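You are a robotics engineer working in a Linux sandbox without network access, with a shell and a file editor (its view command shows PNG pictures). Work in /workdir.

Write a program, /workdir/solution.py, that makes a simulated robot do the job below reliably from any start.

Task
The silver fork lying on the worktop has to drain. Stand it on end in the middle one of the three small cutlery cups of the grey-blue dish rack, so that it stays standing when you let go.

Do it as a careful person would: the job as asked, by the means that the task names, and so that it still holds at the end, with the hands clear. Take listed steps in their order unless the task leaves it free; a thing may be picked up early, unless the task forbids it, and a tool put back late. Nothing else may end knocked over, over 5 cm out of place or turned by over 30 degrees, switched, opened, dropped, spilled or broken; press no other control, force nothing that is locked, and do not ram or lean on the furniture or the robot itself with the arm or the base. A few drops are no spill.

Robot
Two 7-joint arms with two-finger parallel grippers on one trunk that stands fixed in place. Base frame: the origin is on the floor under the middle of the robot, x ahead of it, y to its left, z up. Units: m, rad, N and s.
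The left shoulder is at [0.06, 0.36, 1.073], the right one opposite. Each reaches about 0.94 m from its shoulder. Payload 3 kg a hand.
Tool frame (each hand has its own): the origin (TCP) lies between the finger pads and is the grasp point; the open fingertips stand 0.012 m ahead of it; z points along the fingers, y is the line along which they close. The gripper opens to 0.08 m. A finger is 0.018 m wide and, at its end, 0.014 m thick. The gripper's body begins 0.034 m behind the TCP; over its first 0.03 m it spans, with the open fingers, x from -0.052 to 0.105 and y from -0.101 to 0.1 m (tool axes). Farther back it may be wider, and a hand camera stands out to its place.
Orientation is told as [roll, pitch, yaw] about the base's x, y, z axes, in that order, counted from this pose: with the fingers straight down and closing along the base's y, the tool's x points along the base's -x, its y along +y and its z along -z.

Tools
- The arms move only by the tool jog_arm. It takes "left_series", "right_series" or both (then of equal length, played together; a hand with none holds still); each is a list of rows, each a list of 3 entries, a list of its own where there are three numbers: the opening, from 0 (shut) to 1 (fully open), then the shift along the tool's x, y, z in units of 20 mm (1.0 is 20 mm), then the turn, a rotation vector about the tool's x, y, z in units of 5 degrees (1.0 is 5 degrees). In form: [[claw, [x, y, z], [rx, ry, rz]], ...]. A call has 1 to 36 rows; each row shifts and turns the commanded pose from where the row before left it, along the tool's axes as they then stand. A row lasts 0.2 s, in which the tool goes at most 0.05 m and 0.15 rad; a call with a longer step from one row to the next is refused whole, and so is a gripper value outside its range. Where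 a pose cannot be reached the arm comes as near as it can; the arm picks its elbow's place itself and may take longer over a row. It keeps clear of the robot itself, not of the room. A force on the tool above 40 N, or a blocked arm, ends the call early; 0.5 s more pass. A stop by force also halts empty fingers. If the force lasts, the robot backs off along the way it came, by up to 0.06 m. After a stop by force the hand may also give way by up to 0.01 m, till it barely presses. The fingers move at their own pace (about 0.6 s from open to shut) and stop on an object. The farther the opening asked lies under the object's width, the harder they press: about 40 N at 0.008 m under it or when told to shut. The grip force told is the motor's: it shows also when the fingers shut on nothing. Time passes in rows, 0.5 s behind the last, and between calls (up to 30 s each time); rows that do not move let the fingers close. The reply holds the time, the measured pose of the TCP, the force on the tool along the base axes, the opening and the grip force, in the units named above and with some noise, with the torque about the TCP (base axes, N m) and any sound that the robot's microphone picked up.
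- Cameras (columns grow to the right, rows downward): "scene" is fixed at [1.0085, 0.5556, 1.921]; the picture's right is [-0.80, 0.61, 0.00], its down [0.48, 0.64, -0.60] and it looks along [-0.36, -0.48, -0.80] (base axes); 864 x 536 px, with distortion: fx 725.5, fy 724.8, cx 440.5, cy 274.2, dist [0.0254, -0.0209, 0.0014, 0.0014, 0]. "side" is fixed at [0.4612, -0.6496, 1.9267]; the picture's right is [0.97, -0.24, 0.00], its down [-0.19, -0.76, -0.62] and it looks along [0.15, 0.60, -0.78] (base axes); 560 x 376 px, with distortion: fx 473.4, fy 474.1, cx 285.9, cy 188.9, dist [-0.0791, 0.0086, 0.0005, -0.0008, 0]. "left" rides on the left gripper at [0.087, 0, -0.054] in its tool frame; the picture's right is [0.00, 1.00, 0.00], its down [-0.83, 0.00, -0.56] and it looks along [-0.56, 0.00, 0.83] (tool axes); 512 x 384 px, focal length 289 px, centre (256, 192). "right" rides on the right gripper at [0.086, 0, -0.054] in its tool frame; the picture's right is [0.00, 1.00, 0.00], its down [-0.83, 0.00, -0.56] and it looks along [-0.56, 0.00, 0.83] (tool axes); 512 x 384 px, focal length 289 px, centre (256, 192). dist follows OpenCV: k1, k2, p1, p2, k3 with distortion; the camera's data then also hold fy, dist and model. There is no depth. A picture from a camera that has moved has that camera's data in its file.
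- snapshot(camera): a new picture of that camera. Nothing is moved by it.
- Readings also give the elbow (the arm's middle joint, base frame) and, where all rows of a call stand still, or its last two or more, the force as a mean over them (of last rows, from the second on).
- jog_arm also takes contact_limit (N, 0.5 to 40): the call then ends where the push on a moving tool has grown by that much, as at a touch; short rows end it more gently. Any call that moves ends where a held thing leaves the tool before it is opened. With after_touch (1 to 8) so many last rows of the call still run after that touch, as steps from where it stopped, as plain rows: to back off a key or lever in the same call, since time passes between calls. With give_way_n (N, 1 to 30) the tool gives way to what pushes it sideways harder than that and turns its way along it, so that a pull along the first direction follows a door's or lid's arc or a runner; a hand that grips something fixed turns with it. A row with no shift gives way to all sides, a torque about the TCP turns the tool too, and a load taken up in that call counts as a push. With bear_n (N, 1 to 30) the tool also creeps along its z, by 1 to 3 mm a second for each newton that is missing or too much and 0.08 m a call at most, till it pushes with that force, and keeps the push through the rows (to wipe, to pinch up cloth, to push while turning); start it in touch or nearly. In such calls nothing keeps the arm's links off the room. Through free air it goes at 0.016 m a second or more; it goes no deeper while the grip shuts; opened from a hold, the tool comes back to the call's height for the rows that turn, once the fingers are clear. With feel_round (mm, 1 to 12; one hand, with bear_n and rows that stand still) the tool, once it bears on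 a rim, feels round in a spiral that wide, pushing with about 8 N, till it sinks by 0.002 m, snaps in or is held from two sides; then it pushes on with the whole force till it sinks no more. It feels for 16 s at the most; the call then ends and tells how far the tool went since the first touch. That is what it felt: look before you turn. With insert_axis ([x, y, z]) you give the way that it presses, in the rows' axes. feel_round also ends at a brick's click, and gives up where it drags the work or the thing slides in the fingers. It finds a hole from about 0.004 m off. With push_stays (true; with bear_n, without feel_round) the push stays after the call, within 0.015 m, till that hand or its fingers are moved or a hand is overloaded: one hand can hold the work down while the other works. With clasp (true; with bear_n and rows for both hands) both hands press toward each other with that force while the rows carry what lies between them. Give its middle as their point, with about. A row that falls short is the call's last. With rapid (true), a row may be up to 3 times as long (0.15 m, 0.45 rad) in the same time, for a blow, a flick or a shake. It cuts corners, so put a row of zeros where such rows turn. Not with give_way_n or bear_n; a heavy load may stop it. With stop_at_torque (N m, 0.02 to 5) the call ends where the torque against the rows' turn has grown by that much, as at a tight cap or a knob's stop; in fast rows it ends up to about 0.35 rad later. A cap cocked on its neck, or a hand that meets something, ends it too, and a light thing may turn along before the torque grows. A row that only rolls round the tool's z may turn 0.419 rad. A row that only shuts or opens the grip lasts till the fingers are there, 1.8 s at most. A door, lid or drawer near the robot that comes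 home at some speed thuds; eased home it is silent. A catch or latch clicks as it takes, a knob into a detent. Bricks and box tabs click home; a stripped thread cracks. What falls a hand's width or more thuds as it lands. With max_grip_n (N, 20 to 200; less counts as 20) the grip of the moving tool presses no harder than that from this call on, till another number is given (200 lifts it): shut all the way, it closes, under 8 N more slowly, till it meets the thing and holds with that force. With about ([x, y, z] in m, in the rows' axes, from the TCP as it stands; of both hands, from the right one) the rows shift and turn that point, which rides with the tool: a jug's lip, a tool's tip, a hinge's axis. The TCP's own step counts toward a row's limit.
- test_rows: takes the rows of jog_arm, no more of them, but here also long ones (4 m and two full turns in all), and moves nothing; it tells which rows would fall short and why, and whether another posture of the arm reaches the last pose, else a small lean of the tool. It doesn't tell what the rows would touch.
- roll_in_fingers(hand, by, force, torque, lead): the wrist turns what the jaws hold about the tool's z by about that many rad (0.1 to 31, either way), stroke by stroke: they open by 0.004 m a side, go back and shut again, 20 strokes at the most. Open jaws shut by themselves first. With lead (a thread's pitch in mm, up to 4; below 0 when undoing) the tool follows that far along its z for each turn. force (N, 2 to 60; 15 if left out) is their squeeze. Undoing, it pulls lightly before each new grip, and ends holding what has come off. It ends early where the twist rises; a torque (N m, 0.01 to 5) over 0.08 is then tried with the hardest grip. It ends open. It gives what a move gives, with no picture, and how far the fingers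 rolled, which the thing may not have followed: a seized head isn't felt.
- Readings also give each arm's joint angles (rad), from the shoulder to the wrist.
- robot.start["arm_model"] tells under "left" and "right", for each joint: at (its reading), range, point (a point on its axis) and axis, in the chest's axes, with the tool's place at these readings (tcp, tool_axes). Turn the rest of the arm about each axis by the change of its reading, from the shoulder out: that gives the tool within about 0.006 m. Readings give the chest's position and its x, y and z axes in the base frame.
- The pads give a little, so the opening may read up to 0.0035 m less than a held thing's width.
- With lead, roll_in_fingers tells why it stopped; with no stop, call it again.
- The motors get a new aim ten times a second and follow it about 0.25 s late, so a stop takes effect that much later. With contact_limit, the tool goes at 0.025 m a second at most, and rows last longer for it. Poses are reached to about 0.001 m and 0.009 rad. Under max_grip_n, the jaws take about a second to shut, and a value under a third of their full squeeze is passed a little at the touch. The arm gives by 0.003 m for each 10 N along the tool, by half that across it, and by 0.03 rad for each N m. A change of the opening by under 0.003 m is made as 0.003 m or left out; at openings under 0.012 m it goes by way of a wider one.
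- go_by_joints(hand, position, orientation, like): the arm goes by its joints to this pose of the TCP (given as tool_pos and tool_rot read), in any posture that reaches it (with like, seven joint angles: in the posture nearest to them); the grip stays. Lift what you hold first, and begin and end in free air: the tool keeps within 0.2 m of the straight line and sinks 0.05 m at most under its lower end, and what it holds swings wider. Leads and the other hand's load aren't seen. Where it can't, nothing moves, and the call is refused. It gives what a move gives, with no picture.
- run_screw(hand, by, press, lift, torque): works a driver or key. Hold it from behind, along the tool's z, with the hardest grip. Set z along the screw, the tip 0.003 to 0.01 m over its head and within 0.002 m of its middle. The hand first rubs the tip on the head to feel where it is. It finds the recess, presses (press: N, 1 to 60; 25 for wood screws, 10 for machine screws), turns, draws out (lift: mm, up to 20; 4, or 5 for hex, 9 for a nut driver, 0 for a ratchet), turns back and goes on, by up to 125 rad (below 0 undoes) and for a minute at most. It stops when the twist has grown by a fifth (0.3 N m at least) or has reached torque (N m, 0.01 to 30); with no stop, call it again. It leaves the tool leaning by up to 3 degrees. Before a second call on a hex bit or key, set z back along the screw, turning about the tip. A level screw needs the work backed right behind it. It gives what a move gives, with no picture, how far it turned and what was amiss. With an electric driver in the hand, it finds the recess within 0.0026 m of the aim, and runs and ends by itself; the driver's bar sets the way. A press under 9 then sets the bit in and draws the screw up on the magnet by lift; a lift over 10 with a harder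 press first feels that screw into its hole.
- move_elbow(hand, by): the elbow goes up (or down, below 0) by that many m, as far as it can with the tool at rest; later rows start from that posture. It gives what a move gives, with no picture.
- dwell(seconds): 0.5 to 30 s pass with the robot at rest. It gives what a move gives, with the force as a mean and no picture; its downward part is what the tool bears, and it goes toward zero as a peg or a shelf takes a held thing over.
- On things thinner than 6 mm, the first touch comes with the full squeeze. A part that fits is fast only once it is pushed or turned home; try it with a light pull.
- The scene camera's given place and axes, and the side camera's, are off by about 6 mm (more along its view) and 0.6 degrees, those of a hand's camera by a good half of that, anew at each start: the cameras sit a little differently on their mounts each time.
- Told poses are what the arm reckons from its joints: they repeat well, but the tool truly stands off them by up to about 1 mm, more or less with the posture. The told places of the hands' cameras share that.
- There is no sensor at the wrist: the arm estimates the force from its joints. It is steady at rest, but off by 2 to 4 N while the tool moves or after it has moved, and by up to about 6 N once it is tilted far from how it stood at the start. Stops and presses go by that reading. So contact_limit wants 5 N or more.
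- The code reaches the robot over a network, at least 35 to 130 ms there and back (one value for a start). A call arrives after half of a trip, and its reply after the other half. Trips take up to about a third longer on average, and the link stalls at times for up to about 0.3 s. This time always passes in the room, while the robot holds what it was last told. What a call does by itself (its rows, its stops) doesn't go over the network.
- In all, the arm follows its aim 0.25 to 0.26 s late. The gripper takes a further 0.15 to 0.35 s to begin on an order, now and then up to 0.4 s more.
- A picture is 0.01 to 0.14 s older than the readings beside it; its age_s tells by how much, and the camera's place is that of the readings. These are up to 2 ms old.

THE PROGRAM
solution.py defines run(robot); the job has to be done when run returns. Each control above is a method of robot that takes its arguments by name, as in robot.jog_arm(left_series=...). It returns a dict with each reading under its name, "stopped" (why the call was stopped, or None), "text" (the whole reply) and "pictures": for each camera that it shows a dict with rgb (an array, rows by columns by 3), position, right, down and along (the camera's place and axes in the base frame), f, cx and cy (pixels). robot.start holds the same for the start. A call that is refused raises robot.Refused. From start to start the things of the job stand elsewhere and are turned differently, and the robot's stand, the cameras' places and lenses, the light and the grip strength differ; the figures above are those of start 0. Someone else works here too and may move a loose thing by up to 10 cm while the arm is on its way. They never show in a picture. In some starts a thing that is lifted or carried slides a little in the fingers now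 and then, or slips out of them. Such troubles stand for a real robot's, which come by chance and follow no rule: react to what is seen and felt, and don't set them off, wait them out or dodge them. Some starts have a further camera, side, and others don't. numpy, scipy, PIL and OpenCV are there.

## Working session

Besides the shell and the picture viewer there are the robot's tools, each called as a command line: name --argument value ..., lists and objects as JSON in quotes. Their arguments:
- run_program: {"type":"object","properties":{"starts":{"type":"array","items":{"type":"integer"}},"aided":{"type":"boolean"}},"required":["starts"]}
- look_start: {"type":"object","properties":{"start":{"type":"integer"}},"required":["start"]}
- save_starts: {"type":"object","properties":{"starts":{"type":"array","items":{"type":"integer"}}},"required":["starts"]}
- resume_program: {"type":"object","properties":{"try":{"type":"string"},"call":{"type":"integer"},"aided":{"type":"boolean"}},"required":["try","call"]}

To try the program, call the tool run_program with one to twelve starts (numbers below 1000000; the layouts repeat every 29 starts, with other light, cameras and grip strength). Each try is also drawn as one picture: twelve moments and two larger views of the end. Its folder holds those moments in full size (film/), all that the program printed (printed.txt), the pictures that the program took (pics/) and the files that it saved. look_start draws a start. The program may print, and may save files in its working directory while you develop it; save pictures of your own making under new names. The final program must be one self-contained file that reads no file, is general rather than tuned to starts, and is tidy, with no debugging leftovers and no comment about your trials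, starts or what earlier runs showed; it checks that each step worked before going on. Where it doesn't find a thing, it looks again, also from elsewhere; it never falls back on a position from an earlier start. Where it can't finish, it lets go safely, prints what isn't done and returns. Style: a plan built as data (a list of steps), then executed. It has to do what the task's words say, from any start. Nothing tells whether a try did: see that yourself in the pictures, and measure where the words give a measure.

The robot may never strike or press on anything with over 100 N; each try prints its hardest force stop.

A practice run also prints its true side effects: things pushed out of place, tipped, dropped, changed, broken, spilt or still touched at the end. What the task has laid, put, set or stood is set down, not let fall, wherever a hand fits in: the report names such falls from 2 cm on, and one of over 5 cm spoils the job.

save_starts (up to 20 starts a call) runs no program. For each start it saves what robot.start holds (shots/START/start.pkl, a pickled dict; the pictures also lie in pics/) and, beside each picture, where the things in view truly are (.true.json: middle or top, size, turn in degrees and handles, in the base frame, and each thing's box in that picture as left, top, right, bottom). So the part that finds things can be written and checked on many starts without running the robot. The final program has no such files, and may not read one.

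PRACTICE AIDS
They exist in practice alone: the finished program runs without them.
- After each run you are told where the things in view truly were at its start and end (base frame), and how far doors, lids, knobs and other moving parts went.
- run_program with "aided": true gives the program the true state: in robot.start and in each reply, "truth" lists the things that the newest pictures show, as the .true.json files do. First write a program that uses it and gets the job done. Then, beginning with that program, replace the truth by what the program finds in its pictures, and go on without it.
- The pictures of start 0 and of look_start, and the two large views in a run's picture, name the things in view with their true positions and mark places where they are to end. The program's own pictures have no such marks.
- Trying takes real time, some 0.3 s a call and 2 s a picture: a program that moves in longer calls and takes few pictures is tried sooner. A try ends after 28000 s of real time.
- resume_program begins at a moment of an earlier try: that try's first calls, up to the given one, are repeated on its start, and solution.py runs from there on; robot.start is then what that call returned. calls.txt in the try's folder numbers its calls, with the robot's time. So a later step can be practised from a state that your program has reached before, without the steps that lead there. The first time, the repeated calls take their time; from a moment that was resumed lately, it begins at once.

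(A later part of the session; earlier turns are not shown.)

```bash
cd /workdir; cat > summ.py <<'E'
import pickle,json,glob,os,numpy as np
for s in sorted(int(x) for x in os.listdir('shots')):
    d=pickle.load(open(f'shots/{s}/start.pkl','rb'))
    t=json.load(open(f'shots/{s}/pics/000_scene.true.json'))['things']
    print(s,list(d['pictures']),d['left_tool_pos'],d['right_tool_pos'],d['chest position'], np.round(d['pictures']['scene']['position'],2))
    for x in t:
        print('    ',x['name'],x.get('centre',x.get('top')),x.get('size'),x.get('yaw'),x.get('foot_top_z'),x.get('handles'))
E
python3 summ.py
```

```text
0 ['scene', 'right', 'left', 'side'] [0.5377, 0.2344, 1.1894] [0.5599, -0.1959, 1.1734] [0.0001, 0.0, 1.0731] [1.01 0.56 1.92]
     fork [0.714, -0.128, 0.911] [0.195, 0.025, 0.022] 91.0 [0.9, 0.922] [[0.715, -0.156, 0.907]]
     second cutlery cup [0.748, 0.176, 0.903] [0.047, 0.03] -90.0 None None
     spoon [0.77, -0.3, 0.909] [0.189, 0.039, 0.018] 0.0 [0.9, 0.918] [[0.744, -0.3, 0.908]]
     waste knob [0.749, 0.501, 0.91] None None None [[0.749, 0.501, 0.91]]
1 ['scene', 'right', 'left', 'side'] [0.4665, 0.2852, 1.2171] [0.6469, -0.1935, 1.1684] [0.0001, -0.0, 1.0731] [0.32 0.62 1.48]
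     fork [0.611, -0.04, 0.911] [0.195, 0.025, 0.022] 124.0 [0.9, 0.922] [[0.626, -0.063, 0.907]]
     second cutlery cup [0.648, 0.226, 0.903] [0.047, 0.03] -90.0 None None
     spoon [0.67, -0.25, 0.909] [0.189, 0.039, 0.018] 0.0 [0.9, 0.918] [[0.644, -0.25, 0.908]]
     toaster [0.882, -0.295, 0.993] [0.276, 0.156, 0.186] -90.0 [0.9, 1.086] None
     waste knob [0.649, 0.551, 0.91] None None None [[0.649, 0.551, 0.91]]
2 ['scene', 'right', 'left', 'side'] [0.5151, 0.2089, 1.1354] [0.5564, -0.2382, 1.1516] [-0.0001, 0.0001, 1.0729] [0.6  0.58 1.55]
     fork [0.666, -0.216, 0.911] [0.195, 0.025, 0.022] 176.0 [0.9, 0.922] [[0.693, -0.218, 0.907]]
     second cutlery cup [0.698, 0.176, 0.903] [0.047, 0.03] -90.0 None None
     spoon [0.72, -0.3, 0.909] [0.189, 0.039, 0.018] 0.0 [0.9, 0.918] [[0.694, -0.3, 0.908]]
     waste knob [0.699, 0.501, 0.91] None None None [[0.699, 0.501, 0.91]]
     dish rack [0.904, 0.181, 0.943] [0.315, 0.489, 0.089] -90.0 [0.898, 0.988] None
     toaster [0.932, -0.345, 0.993] [0.276, 0.156, 0.186] -90.0 [0.9, 1.086] None
3 ['scene', 'right', 'left', 'side'] [0.467, 0.3057, 1.2212] [0.5802, -0.1786, 1.1467] [-0.0, -0.0002, 1.0728] [1.   0.17 1.68]
     fork [0.661, 0.009, 0.911] [0.195, 0.025, 0.022] -12.0 [0.9, 0.922] [[0.634, 0.014, 0.907]]
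     second cutlery cup [0.648, 0.226, 0.903] [0.047, 0.03] -90.0 None None
     spoon [0.67, -0.25, 0.909] [0.189, 0.039, 0.018] 0.0 [0.9, 0.918] [[0.644, -0.25, 0.908]]
     toaster [0.882, -0.295, 0.993] [0.276, 0.156, 0.186] -90.0 [0.9, 1.086] None
     waste knob [0.649, 0.551, 0.91] None None None [[0.649, 0.551, 0.91]]
4 ['scene', 'right', 'left', 'side'] [0.6273, 0.2451, 1.1439] [0.6425, -0.2769, 1.1437] [0.0001, -0.0, 1.073] [0.88 0.37 1.64]
     fork [0.704, -0.139, 0.911] [0.195, 0.025, 0.022] 103.0 [0.9, 0.922] [[0.71, -0.166, 0.907]]
     second cutlery cup [0.698, 0.176, 0.903] [0.047, 0.03] -90.0 None None
     spoon [0.72, -0.3, 0.909] [0.189, 0.039, 0.018] 0.0 [0.9, 0.918] [[0.694, -0.3, 0.908]]
     toaster [0.932, -0.345, 0.993] [0.276, 0.156, 0.186] -90.0 [0.9, 1.086] None
     dish rack [0.904, 0.182, 0.943] [0.315, 0.489, 0.089] -90.0 [0.898, 0.988] None
     toaster lever [0.932, -0.396, 1.011] None None None [[0.932, -0.499, 1.048]]
     waste knob [0.699, 0.501, 0.91] None None None [[0.699, 0.501, 0.91]]
5 ['scene', 'right', 'left', 'side'] [0.5877, 0.3507, 1.1649] [0.5616, -0.2507, 1.1623] [-0.0001, 0.0, 1.073] [ 0.25 -0.54  1.46]
     fork [0.773, -0.094, 0.911] [0.195, 0.025, 0.022] -67.0 [0.9, 0.922] [[0.762, -0.069, 0.907]]
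     second cutlery cup [0.648, 0.176, 0.903] [0.047, 0.03] -90.0 None None
     spoon [0.67, -0.3, 0.909] [0.189, 0.039, 0.018] 0.0 [0.9, 0.918] [[0.644, -0.3, 0.908]]
     waste knob [0.649, 0.501, 0.91] None None None [[0.649, 0.501, 0.91]]
     toaster [0.882, -0.345, 0.993] [0.276, 0.156, 0.186] -90.0 [0.9, 1.086] None
     dish rack [0.854, 0.181, 0.943] [0.315, 0.489, 0.089] -90.0 [0.898, 0.988] None
     toaster lever [0.882, -0.397, 1.011] None None None [[0.882, -0.499, 1.048]]
6 ['scene', 'right', 'left', 'side'] [0.5535, 0.2143, 1.2222] [0.4932, -0.1653, 1.2178] [0.0, -0.0, 1.073] [1.05 0.46 1.63]
     fork [0.868, -0.122, 0.911] [0.195, 0.025, 0.022] -14.0 [0.9, 0.922] [[0.841, -0.116, 0.907]]
     second cutlery cup [0.748, 0.176, 0.903] [0.047, 0.03] -90.0 None None
7 ['scene', 'right', 'left', 'side'] [0.4773, 0.2883, 1.1497] [0.5667, -0.1864, 1.1411] [0.0001, 0.0, 1.073] [0.88 0.5  1.66]
     fork [0.8, -0.073, 0.911] [0.195, 0.025, 0.022] 41.0 [0.9, 0.922] [[0.779, -0.091, 0.907]]
     second cutlery cup [0.698, 0.176, 0.903] [0.047, 0.03] -90.0 None None
     spoon [0.72, -0.3, 0.909] [0.189, 0.039, 0.018] 0.0 [0.9, 0.918] [[0.694, -0.3, 0.908]]
     waste knob [0.699, 0.501, 0.91] None None None [[0.699, 0.501, 0.91]]
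     toaster [0.932, -0.345, 0.993] [0.276, 0.156, 0.186] -90.0 [0.9, 1.086] None
     toaster lever [0.932, -0.397, 1.011] None None None [[0.932, -0.499, 1.048]]
8 ['scene', 'right', 'left', 'side'] [0.5387, 0.3284, 1.1626] [0.5327, -0.1688, 1.1223] [-0.0, -0.0, 1.073] [0.96 0.49 1.52]
     fork [0.677, 0.006, 0.911] [0.195, 0.025, 0.022] -159.0 [0.9, 0.922] [[0.703, 0.016, 0.907]]
     second cutlery cup [0.698, 0.226, 0.903] [0.047, 0.03] -90.0 None None
     spoon [0.72, -0.25, 0.909] [0.189, 0.039, 0.018] 0.0 [0.9, 0.918] [[0.694, -0.25, 0.908]]
     waste knob [0.699, 0.551, 0.91] None None None [[0.699, 0.551, 0.91]]
     dish rack [0.904, 0.231, 0.943] [0.315, 0.489, 0.089] -90.0 [0.898, 0.988] None
     toaster [0.932, -0.295, 0.993] [0.276, 0.156, 0.186] -90.0 [0.9, 1.086] None
9 ['scene', 'right', 'left', 'side'] [0.5271, 0.1542, 1.2034] [0.4322, -0.2843, 1.2048] [-0.0, 0.0001, 1.0731] [1.04 0.24 1.65]
     fork [0.727, -0.259, 0.911] [0.195, 0.025, 0.022] -158.0 [0.9, 0.922] [[0.752, -0.249, 0.907]]
     second cutlery cup [0.698, 0.126, 0.903] [0.047, 0.03] -90.0 None None
     spoon [0.72, -0.35, 0.909] [0.189, 0.039, 0.018] 0.0 [0.9, 0.918] [[0.694, -0.35, 0.908]]
     dish rack [0.904, 0.132, 0.943] [0.315, 0.489, 0.089] -90.0 [0.898, 0.988] None
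10 ['scene', 'right', 'left', 'side'] [0.5334, 0.3553, 1.1633] [0.6225, -0.1537, 1.1195] [0.0001, 0.0001, 1.0732] [0.92 0.37 1.68]
     fork [0.649, -0.073, 0.911] [0.195, 0.025, 0.022] -81.0 [0.9, 0.922] [[0.645, -0.046, 0.907]]
     second cutlery cup [0.648, 0.226, 0.903] [0.047, 0.03] -90.0 None None
     spoon [0.67, -0.25, 0.909] [0.189, 0.039, 0.018] 0.0 [0.9, 0.918] [[0.644, -0.25, 0.908]]
     toaster [0.882, -0.295, 0.993] [0.276, 0.156, 0.186] -90.0 [0.9, 1.086] None
     toaster lever [0.882, -0.347, 1.011] None None None [[0.882, -0.449, 1.048]]
     waste knob [0.649, 0.551, 0.91] None None None [[0.649, 0.551, 0.91]]
     dish rack [0.854, 0.231, 0.943] [0.315, 0.489, 0.089] -90.0 [0.898, 0.988] None
     browning dial [0.882, -0.439, 0.945] None None None [[0.882, -0.441, 0.945]]
11 ['scene', 'right', 'left', 'side'] [0.5802, 0.3599, 1.1807] [0.5783, -0.2168, 1.1282] [-0.0, -0.0001, 1.073] [1.09 0.61 1.89]
     fork [0.709, -0.05, 0.911] [0.195, 0.025, 0.022] -23.0 [0.9, 0.922] [[0.684, -0.039, 0.907]]
     spoon [0.67, -0.25, 0.909] [0.189, 0.039, 0.018] 0.0 [0.9, 0.918] [[0.644, -0.25, 0.908]]
     waste knob [0.649, 0.551, 0.91] None None None [[0.649, 0.551, 0.91]]
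     toaster [0.882, -0.295, 0.993] [0.276, 0.156, 0.186] -90.0 [0.9, 1.086] None
     toaster lever [0.882, -0.347, 1.011] None None None [[0.882, -0.449, 1.048]]
     dish rack [0.854, 0.231, 0.943] [0.315, 0.489, 0.089] -90.0 [0.898, 0.988] None
12 ['scene', 'right', 'left', 'side'] [0.6121, 0.2937, 1.1622] [0.557, -0.2288, 1.1453] [0.0, 0.0001, 1.073] [1.06 0.24 1.71]
     fork [0.744, -0.168, 0.911] [0.195, 0.025, 0.022] 25.0 [0.9, 0.922] [[0.719, -0.18, 0.907]]
     spoon [0.72, -0.3, 0.909] [0.189, 0.039, 0.018] 0.0 [0.9, 0.918] [[0.694, -0.3, 0.908]]
     waste knob [0.699, 0.501, 0.91] None None None [[0.699, 0.501, 0.91]]
     dish rack [0.904, 0.181, 0.943] [0.315, 0.489, 0.089] -90.0 [0.898, 0.988] None
     toaster [0.932, -0.345, 0.993] [0.276, 0.156, 0.186] -90.0 [0.9, 1.086] None
13 ['scene', 'right', 'left', 'side'] [0.6258, 0.2123, 1.1859] [0.5495, -0.1822, 1.2074] [-0.0001, -0.0, 1.073] [0.36 0.55 1.51]
     fork [0.732, -0.185, 0.911] [0.195, 0.025, 0.022] 12.0 [0.9, 0.922] [[0.705, -0.191, 0.907]]
     second cutlery cup [0.698, 0.176, 0.903] [0.047, 0.03] -90.0 None None
     dish rack [0.904, 0.181, 0.943] [0.315, 0.489, 0.089] -90.0 [0.898, 0.988] None
     spoon [0.72, -0.3, 0.909] [0.189, 0.039, 0.018] 0.0 [0.9, 0.918] [[0.694, -0.3, 0.908]]
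     waste knob [0.699, 0.501, 0.91] None None None [[0.699, 0.501, 0.91]]
14 ['scene', 'right', 'left', 'side'] [0.4447, 0.2624, 1.2147] [0.563, -0.2188, 1.1559] [0.0001, -0.0, 1.0729] [0.91 0.24 1.64]
     fork [0.588, -0.095, 0.911] [0.195, 0.025, 0.022] -81.0 [0.9, 0.922] [[0.584, -0.068, 0.907]]
     second cutlery cup [0.648, 0.176, 0.903] [0.047, 0.03] -90.0 None None
     spoon [0.67, -0.3, 0.909] [0.189, 0.039, 0.018] 0.0 [0.9, 0.918] [[0.644, -0.3, 0.908]]
     toaster [0.882, -0.345, 0.993] [0.276, 0.156, 0.186] -90.0 [0.9, 1.086] None
     waste knob [0.649, 0.501, 0.91] None None None [[0.649, 0.501, 0.91]]
15 ['scene', 'right', 'left', 'side'] [0.5915, 0.3072, 1.1194] [0.5429, -0.1784, 1.2115] [-0.0001, -0.0001, 1.0731] [0.61 0.68 1.61]
     fork [0.858, -0.116, 0.911] [0.195, 0.025, 0.022] -171.0 [0.9, 0.922] [[0.885, -0.112, 0.907]]
     second cutlery cup [0.648, 0.226, 0.903] [0.047, 0.03] -90.0 None None
     dish rack [0.854, 0.231, 0.943] [0.315, 0.489, 0.089] -90.0 [0.898, 0.988] None
     waste knob [0.649, 0.551, 0.91] None None None [[0.649, 0.551, 0.91]]
     spoon [0.67, -0.25, 0.909] [0.189, 0.039, 0.018] 0.0 [0.9, 0.918] [[0.644, -0.25, 0.908]]
     toaster [0.882, -0.295, 0.993] [0.276, 0.156, 0.186] -90.0 [0.9, 1.086] None
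     toaster lever [0.882, -0.347, 1.011] None None None [[0.882, -0.449, 1.048]]
16 ['scene', 'right', 'left', 'side'] [0.4642, 0.2935, 1.2165] [0.4919, -0.1868, 1.1261] [-0.0, 0.0001, 1.073] [0.27 0.76 1.86]
     fork [0.783, -0.085, 0.911] [0.195, 0.025, 0.022] -107.0 [0.9, 0.922] [[0.791, -0.059, 0.907]]
     second cutlery cup [0.698, 0.226, 0.903] [0.047, 0.03] -90.0 None None
     spoon [0.72, -0.25, 0.909] [0.189, 0.039, 0.018] 0.0 [0.9, 0.918] [[0.694, -0.25, 0.908]]
17 ['scene', 'right', 'left', 'side'] [0.5329, 0.3347, 1.1848] [0.6456, -0.1497, 1.2102] [-0.0002, -0.0, 1.0729] [1.16 0.52 1.97]
     fork [0.756, -0.093, 0.911] [0.195, 0.025, 0.022] -10.0 [0.9, 0.922] [[0.729, -0.088, 0.907]]
     second cutlery cup [0.748, 0.226, 0.903] [0.047, 0.03] -90.0 None None
     spoon [0.77, -0.25, 0.909] [0.189, 0.039, 0.018] 0.0 [0.9, 0.918] [[0.744, -0.25, 0.908]]
     waste knob [0.749, 0.551, 0.91] None None None [[0.749, 0.551, 0.91]]
     toaster [0.982, -0.295, 0.993] [0.276, 0.156, 0.186] -90.0 [0.9, 1.086] None
     toaster lever [0.982, -0.347, 1.011] None None None [[0.982, -0.449, 1.048]]
18 ['scene', 'right', 'left', 'side'] [0.5015, 0.2363, 1.2193] [0.4689, -0.1244, 1.2124] [0.0, -0.0002, 1.0731] [ 0.34 -0.6   1.45]
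     fork [0.649, -0.126, 0.911] [0.195, 0.025, 0.022] 129.0 [0.9, 0.922] [[0.666, -0.147, 0.907]]
     second cutlery cup [0.698, 0.176, 0.903] [0.047, 0.03] -90.0 None None
19 ['scene', 'right', 'left', 'side'] [0.5087, 0.1717, 1.1451] [0.3353, -0.6771, 1.1353] [0.0001, 0.0001, 1.0729] [0.54 0.54 1.57]
     fork [0.739, -0.271, 0.911] [0.195, 0.025, 0.022] -162.0 [0.9, 0.922] [[0.765, -0.262, 0.907]]
     second cutlery cup [0.698, 0.126, 0.903] [0.047, 0.03] -90.0 None None
     tea towel [0.27, -0.908, 0.902] None None None None
     waste knob [0.699, 0.451, 0.91] None None None [[0.699, 0.451, 0.91]]
     dish rack [0.904, 0.132, 0.943] [0.315, 0.489, 0.089] -90.0 [0.898, 0.988] None
20 ['scene', 'right', 'left', 'side'] [0.5704, 0.3117, 1.1625] [0.5516, -0.1802, 1.1818] [0.0002, -0.0001, 1.0731] [0.2  0.57 1.48]
     fork [0.818, -0.119, 0.911] [0.195, 0.025, 0.022] 153.0 [0.9, 0.922] [[0.842, -0.131, 0.907]]
     second cutlery cup [0.698, 0.176, 0.903] [0.047, 0.03] -90.0 None None
     waste knob [0.699, 0.501, 0.91] None None None [[0.699, 0.501, 0.91]]
     spoon [0.72, -0.3, 0.909] [0.189, 0.039, 0.018] 0.0 [0.9, 0.918] [[0.694, -0.3, 0.908]]
     dish rack [0.904, 0.181, 0.943] [0.315, 0.489, 0.089] -90.0 [0.898, 0.988] None
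21 ['scene', 'right', 'left', 'side'] [0.5286, 0.1711, 1.1466] [0.491, -0.2984, 1.1187] [0.0002, -0.0001, 1.0728] [0.79 0.33 1.68]
     fork [0.654, -0.207, 0.911] [0.195, 0.025, 0.022] -59.0 [0.9, 0.922] [[0.64, -0.184, 0.907]]
     second cutlery cup [0.648, 0.126, 0.903] [0.047, 0.03] -90.0 None None
     spoon [0.67, -0.35, 0.909] [0.189, 0.039, 0.018] 0.0 [0.9, 0.918] [[0.644, -0.35, 0.908]]
     dish rack [0.854, 0.132, 0.943] [0.315, 0.489, 0.089] -90.0 [0.898, 0.988] None
     waste knob [0.649, 0.451, 0.91] None None None [[0.649, 0.451, 0.91]]
     toaster [0.882, -0.395, 0.993] [0.276, 0.156, 0.186] -90.0 [0.9, 1.086] None
     toaster lever [0.882, -0.446, 1.011] None None None [[0.882, -0.549, 1.048]]
22 ['scene', 'right', 'left', 'side'] [0.5067, 0.1819, 1.2204] [0.483, -0.2144, 1.2099] [-0.0, -0.0001, 1.073] [0.89 0.44 1.59]
     fork [0.707, -0.166, 0.911] [0.195, 0.025, 0.022] 76.0 [0.9, 0.922] [[0.7, -0.193, 0.907]]
     second cutlery cup [0.748, 0.176, 0.903] [0.047, 0.03] -90.0 None None
     spoon [0.77, -0.3, 0.909] [0.189, 0.039, 0.018] 0.0 [0.9, 0.918] [[0.744, -0.3, 0.908]]
23 ['scene', 'right', 'left', 'side'] [0.6278, 0.302, 1.2153] [0.6569, -0.2343, 1.1188] [0.0001, -0.0, 1.0728] [0.95 0.4  1.61]
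     fork [0.658, -0.095, 0.911] [0.195, 0.025, 0.022] -35.0 [0.9, 0.922] [[0.636, -0.079, 0.907]]
     second cutlery cup [0.698, 0.176, 0.903] [0.047, 0.03] -90.0 None None
     spoon [0.72, -0.3, 0.909] [0.189, 0.039, 0.018] 0.0 [0.9, 0.918] [[0.694, -0.3, 0.908]]
     toaster [0.932, -0.345, 0.993] [0.276, 0.156, 0.186] -90.0 [0.9, 1.086] None
     toaster lever [0.932, -0.397, 1.011] None None None [[0.932, -0.499, 1.048]]
     waste knob [0.699, 0.501, 0.91] None None None [[0.699, 0.501, 0.91]]
     dish rack [0.904, 0.181, 0.943] [0.315, 0.489, 0.089] -90.0 [0.898, 0.988] None
24 ['scene', 'right', 'left', 'side'] [0.5111, 0.2464, 1.1731] [0.4992, -0.258, 1.181] [-0.0, -0.0, 1.073] [0.19 0.44 1.5 ]
     fork [0.726, -0.152, 0.911] [0.195, 0.025, 0.022] 177.0 [0.9, 0.922] [[0.753, -0.154, 0.907]]
     second cutlery cup [0.648, 0.176, 0.903] [0.047, 0.03] -90.0 None None
     spoon [0.67, -0.3, 0.909] [0.189, 0.039, 0.018] 0.0 [0.9, 0.918] [[0.644, -0.3, 0.908]]
     waste knob [0.649, 0.501, 0.91] None None None [[0.649, 0.501, 0.91]]
     dish rack [0.854, 0.181, 0.943] [0.315, 0.489, 0.089] -90.0 [0.898, 0.988] None
     toaster [0.882, -0.345, 0.993] [0.276, 0.156, 0.186] -90.0 [0.9, 1.086] None
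25 ['scene', 'right', 'left', 'side'] [0.5424, 0.1688, 1.1264] [0.5422, -0.2321, 1.2148] [0.0, -0.0, 1.0731] [ 0.14 -0.53  1.51]
     fork [0.607, -0.187, 0.911] [0.195, 0.025, 0.022] -71.0 [0.9, 0.922] [[0.598, -0.161, 0.907]]
     second cutlery cup [0.648, 0.126, 0.903] [0.047, 0.03] -90.0 None None
     dish rack [0.854, 0.131, 0.943] [0.315, 0.489, 0.089] -90.0 [0.898, 0.988] None
     spoon [0.67, -0.35, 0.909] [0.189, 0.039, 0.018] 0.0 [0.9, 0.918] [[0.644, -0.35, 0.908]]
     waste knob [0.649, 0.451, 0.91] None None None [[0.649, 0.451, 0.91]]
     toaster [0.882, -0.395, 0.993] [0.276, 0.156, 0.186] -90.0 [0.9, 1.086] None
26 ['scene', 'right', 'left', 'side'] [0.5223, 0.1888, 1.1271] [0.5752, -0.3303, 1.2099] [0.0, -0.0, 1.073] [0.86 0.42 1.57]
     fork [0.7, -0.151, 0.911] [0.195, 0.025, 0.022] -64.0 [0.9, 0.922] [[0.688, -0.126, 0.907]]
     second cutlery cup [0.698, 0.126, 0.903] [0.047, 0.03] -90.0 None None
     spoon [0.72, -0.35, 0.909] [0.189, 0.039, 0.018] 0.0 [0.9, 0.918] [[0.694, -0.35, 0.908]]
     waste knob [0.699, 0.451, 0.91] None None None [[0.699, 0.451, 0.91]]
     dish rack [0.904, 0.132, 0.943] [0.315, 0.489, 0.089] -90.0 [0.898, 0.988] None
     toaster lever [0.932, -0.446, 1.011] None None None [[0.932, -0.549, 1.048]]
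     toaster [0.932, -0.395, 0.993] [0.276, 0.156, 0.186] -90.0 [0.9, 1.086] None
27 ['scene', 'right', 'left', 'side'] [0.4856, 0.2374, 1.2049] [0.5735, -0.2128, 1.1334] [-0.0001, -0.0001, 1.073] [0.57 0.5  1.67]
     fork [0.741, -0.17, 0.911] [0.195, 0.025, 0.022] 71.0 [0.9, 0.922] [[0.732, -0.196, 0.907]]
     second cutlery cup [0.648, 0.176, 0.903] [0.047, 0.03] -90.0 None None
     spoon [0.67, -0.3, 0.909] [0.189, 0.039, 0.018] 0.0 [0.9, 0.918] [[0.644, -0.3, 0.908]]
     toaster [0.882, -0.345, 0.993] [0.276, 0.156, 0.186] -90.0 [0.9, 1.086] None
     waste knob [0.649, 0.501, 0.91] None None None [[0.649, 0.501, 0.91]]
     dish rack [0.854, 0.181, 0.943] [0.315, 0.489, 0.089] -90.0 [0.898, 0.988] None
28 ['scene', 'right', 'left', 'side'] [0.5608, 0.2393, 1.1412] [0.5516, -0.24, 1.1345] [-0.0001, -0.0002, 1.073] [0.82 0.46 1.57]
     fork [0.664, -0.124, 0.911] [0.195, 0.025, 0.022] 89.0 [0.9, 0.922] [[0.664, -0.151, 0.907]]
     second cutlery cup [0.698, 0.176, 0.903] [0.047, 0.03] -90.0 None None
     spoon [0.72, -0.3, 0.909] [0.189, 0.039, 0.018] 0.0 [0.9, 0.918] [[0.694, -0.3, 0.908]]
     waste knob [0.699, 0.501, 0.91] None None None [[0.699, 0.501, 0.91]]
     dish rack [0.904, 0.182, 0.943] [0.315, 0.489, 0.089] -90.0 [0.898, 0.988] None
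     toaster [0.932, -0.345, 0.993] [0.276, 0.156, 0.186] -90.0 [0.9, 1.086] None
29 ['scene', 'right', 'left', 'side'] [0.5014, 0.278, 1.1451] [0.6079, -0.2336, 1.1974] [0.0001, -0.0, 1.073] [1.06 0.32 1.6 ]
     fork [0.714, -0.128, 0.911] [0.195, 0.025, 0.022] 91.0 [0.9, 0.922] [[0.715, -0.156, 0.907]]
     second cutlery cup [0.748, 0.176, 0.903] [0.047, 0.03] -90.0 None None
     spoon [0.77, -0.3, 0.909] [0.189, 0.039, 0.018] 0.0 [0.9, 0.918] [[0.744, -0.3, 0.908]]
     waste knob [0.749, 0.501, 0.91] None None None [[0.749, 0.501, 0.91]]
     toaster [0.982, -0.345, 0.993] [0.276, 0.156, 0.186] -90.0 [0.9, 1.086] None
30 ['scene', 'right', 'left', 'side'] [0.5729, 0.2933, 1.2043] [0.5453, -0.1523, 1.2128] [0.0, 0.0001, 1.073] [ 0.37 -0.54  1.45]
     fork [0.611, -0.04, 0.911] [0.195, 0.025, 0.022] 124.0 [0.9, 0.922] [[0.626, -0.063, 0.907]]
     spoon [0.67, -0.25, 0.909] [0.189, 0.039, 0.018] 0.0 [0.9, 0.918] [[0.644, -0.25, 0.908]]
     dish rack [0.854, 0.231, 0.943] [0.315, 0.489, 0.089] -90.0 [0.898, 0.988] None
     waste knob [0.649, 0.551, 0.91] None None None [[0.649, 0.551, 0.91]]
     toaster [0.882, -0.295, 0.993] [0.276, 0.156, 0.186] -90.0 [0.9, 1.086] None
31 ['scene', 'right', 'left', 'side'] [0.533, 0.1786, 1.1451] [0.561, -0.2157, 1.2048] [-0.0001, 0.0001, 1.0729] [ 0.3  -0.61  1.47]
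     fork [0.666, -0.216, 0.911] [0.195, 0.025, 0.022] 176.0 [0.9, 0.922] [[0.693, -0.218, 0.907]]
     second cutlery cup [0.698, 0.176, 0.903] [0.047, 0.03] -90.0 None None
     spoon [0.72, -0.3, 0.909] [0.189, 0.039, 0.018] 0.0 [0.9, 0.918] [[0.694, -0.3, 0.908]]
     dish rack [0.904, 0.181, 0.943] [0.315, 0.489, 0.089] -90.0 [0.898, 0.988] None
     waste knob [0.699, 0.501, 0.91] None None None [[0.699, 0.501, 0.91]]
     toaster [0.932, -0.345, 0.993] [0.276, 0.156, 0.186] -90.0 [0.9, 1.086] None
32 ['scene', 'right', 'left', 'side'] [0.5077, 0.3753, 1.1638] [0.6433, -0.1716, 1.1301] [-0.0001, 0.0002, 1.0728] [ 0.24 -0.69  1.74]
     fork [0.661, 0.009, 0.911] [0.195, 0.025, 0.022] -12.0 [0.9, 0.922] [[0.634, 0.014, 0.907]]
     second cutlery cup [0.648, 0.226, 0.903] [0.047, 0.03] -90.0 None None
     spoon [0.67, -0.25, 0.909] [0.189, 0.039, 0.018] 0.0 [0.9, 0.918] [[0.644, -0.25, 0.908]]
     toaster [0.882, -0.295, 0.993] [0.276, 0.156, 0.186] -90.0 [0.9, 1.086] None
     toaster lever [0.882, -0.347, 1.011] None None None [[0.882, -0.449, 1.048]]
     waste knob [0.649, 0.551, 0.91] None None None [[0.649, 0.551, 0.91]]
     browning dial [0.882, -0.439, 0.945] None None None [[0.882, -0.441, 0.945]]
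     dish rack [0.854, 0.231, 0.943] [0.315, 0.489, 0.089] -90.0 [0.898, 0.988] None
33 ['scene', 'right', 'left', 'side'] [0.6129, 0.3213, 1.1164] [0.6066, -0.29, 1.2037] [0.0001, 0.0, 1.0729] [1.   0.43 1.58]
     fork [0.704, -0.139, 0.911] [0.195, 0.025, 0.022] 103.0 [0.9, 0.922] [[0.71, -0.166, 0.907]]
     second cutlery cup [0.698, 0.176, 0.903] [0.047, 0.03] -90.0 None None
     waste knob [0.699, 0.501, 0.91] None None None [[0.699, 0.501, 0.91]]
     spoon [0.72, -0.3, 0.909] [0.189, 0.039, 0.018] 0.0 [0.9, 0.918] [[0.694, -0.3, 0.908]]
     dish rack [0.904, 0.181, 0.943] [0.315, 0.489, 0.089] -90.0 [0.898, 0.988] None
     toaster [0.932, -0.345, 0.993] [0.276, 0.156, 0.186] -90.0 [0.9, 1.086] None
34 ['scene', 'right', 'left', 'side'] [0.5754, 0.2314, 1.1868] [0.4859, -0.2139, 1.1651] [-0.0001, -0.0001, 1.0729] [0.68 0.48 1.67]
     fork [0.773, -0.094, 0.911] [0.195, 0.025, 0.022] -67.0 [0.9, 0.922] [[0.762, -0.069, 0.907]]
     second cutlery cup [0.648, 0.176, 0.903] [0.047, 0.03] -90.0 None None
     spoon [0.67, -0.3, 0.909] [0.189, 0.039, 0.018] 0.0 [0.9, 0.918] [[0.644, -0.3, 0.908]]
     dish rack [0.854, 0.181, 0.943] [0.315, 0.489, 0.089] -90.0 [0.898, 0.988] None
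     waste knob [0.649, 0.501, 0.91] None None None [[0.649, 0.501, 0.91]]
35 ['scene', 'right', 'left', 'side'] [0.4898, 0.2049, 1.1257] [0.541, -0.1744, 1.196] [0.0001, -0.0, 1.073] [1.05 0.4  1.65]
     fork [0.868, -0.122, 0.911] [0.195, 0.025, 0.022] -14.0 [0.9, 0.922] [[0.841, -0.116, 0.907]]
     second cutlery cup [0.748, 0.176, 0.903] [0.047, 0.03] -90.0 None None
     spoon [0.77, -0.3, 0.909] [0.189, 0.039, 0.018] 0.0 [0.9, 0.918] [[0.744, -0.3, 0.908]]
     waste knob [0.749, 0.501, 0.91] None None None [[0.749, 0.501, 0.91]]
36 ['scene', 'right', 'left', 'side'] [0.4321, 0.2804, 1.1665] [0.6418, -0.2318, 1.1715] [-0.0, 0.0001, 1.073] [ 0.46 -0.65  1.45]
     fork [0.8, -0.073, 0.911] [0.195, 0.025, 0.022] 41.0 [0.9, 0.922] [[0.779, -0.091, 0.907]]
     second cutlery cup [0.698, 0.176, 0.903] [0.047, 0.03] -90.0 None None
     spoon [0.72, -0.3, 0.909] [0.189, 0.039, 0.018] 0.0 [0.9, 0.918] [[0.694, -0.3, 0.908]]
     toaster [0.932, -0.345, 0.993] [0.276, 0.156, 0.186] -90.0 [0.9, 1.086] None
     toaster lever [0.932, -0.397, 1.011] None None None [[0.932, -0.499, 1.048]]
     waste knob [0.699, 0.501, 0.91] None None None [[0.699, 0.501, 0.91]]
37 ['scene', 'right', 'left', 'side'] [0.5653, 0.3373, 1.136] [0.514, -0.1632, 1.2107] [-0.0001, 0.0002, 1.073] [0.99 0.44 1.58]
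     fork [0.677, 0.006, 0.911] [0.195, 0.025, 0.022] -159.0 [0.9, 0.922] [[0.703, 0.016, 0.907]]
     second cutlery cup [0.698, 0.226, 0.903] [0.047, 0.03] -90.0 None None
     waste knob [0.699, 0.551, 0.91] None None None [[0.699, 0.551, 0.91]]
     dish rack [0.904, 0.231, 0.943] [0.315, 0.489, 0.089] -90.0 [0.898, 0.988] None
     spoon [0.72, -0.25, 0.909] [0.189, 0.039, 0.018] 0.0 [0.9, 0.918] [[0.694, -0.25, 0.908]]
38 ['scene', 'right', 'left', 'side'] [0.5522, 0.2126, 1.2039] [0.5091, -0.2275, 1.1744] [-0.0001, 0.0002, 1.073] [0.9  0.39 1.67]
     fork [0.727, -0.259, 0.911] [0.195, 0.025, 0.022] -159.0 [0.9, 0.922] [[0.752, -0.249, 0.907]]
     second cutlery cup [0.698, 0.126, 0.903] [0.047, 0.03] -90.0 None None
     spoon [0.72, -0.35, 0.909] [0.189, 0.039, 0.018] 0.0 [0.9, 0.918] [[0.694, -0.35, 0.908]]
     waste knob [0.699, 0.451, 0.91] None None None [[0.699, 0.451, 0.91]]
     dish rack [0.904, 0.131, 0.943] [0.315, 0.489, 0.089] -90.0 [0.898, 0.988] None
39 ['scene', 'right', 'left', 'side'] [0.5126, 0.3005, 1.1362] [0.5898, -0.1997, 1.1302] [0.0001, -0.0001, 1.0729] [0.95 0.46 1.54]
     fork [0.649, -0.073, 0.911] [0.195, 0.025, 0.022] -81.0 [0.9, 0.922] [[0.645, -0.046, 0.907]]
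     second cutlery cup [0.648, 0.226, 0.903] [0.047, 0.03] -90.0 None None
     spoon [0.67, -0.25, 0.909] [0.189, 0.039, 0.018] 0.0 [0.9, 0.918] [[0.644, -0.25, 0.908]]
     toaster [0.882, -0.295, 0.993] [0.276, 0.156, 0.186] -90.0 [0.9, 1.086] None
     toaster lever [0.882, -0.347, 1.011] None None None [[0.882, -0.449, 1.048]]
     waste knob [0.649, 0.551, 0.91] None None None [[0.649, 0.551, 0.91]]
     dish rack [0.854, 0.231, 0.943] [0.315, 0.489, 0.089] -90.0 [0.898, 0.988] None
     browning dial [0.882, -0.439, 0.945] None None None [[0.882, -0.441, 0.945]]
```

```bash
cd /workdir; mkdir -p v; cat > mont.py <<'E'
import pickle,sys,cv2,numpy as np
def mont(ims,cols):
    h=max(i.shape[0] for i in ims);w=max(i.shape[1] for i in ims)
    rows=(len(ims)+cols-1)//cols
    o=np.zeros((rows*h,cols*w,3),np.uint8)
    for k,i in enumerate(ims):
        o[k//cols*h:k//cols*h+i.shape[0],k%cols*w:k%cols*w+i.shape[1]]=i
    return o
if __name__=='__main__':
    cam=sys.argv[1];cols=int(sys.argv[2]);ims=[]
    for s in sys.argv[3:]:
        d=pickle.load(open(f'shots/{s}/start.pkl','rb'))
        i=d['pictures'][cam]['rgb'][...,::-1].copy()
        cv2.putText(i,s,(5,20),0,0.7,(0,255,255),2);ims.append(i)
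    cv2.imwrite(f'v/m_{cam}.png',mont(ims,cols))
E
python3 mont.py right 4 1 2 3 4 5 6 7 8 9 10 11 12; python3 mont.py left 4 1 2 3 4 5 6 7 8 9 10 11 12; python3 mont.py scene 2 1 2 3 5 15 19
```

```text
(no output)
```

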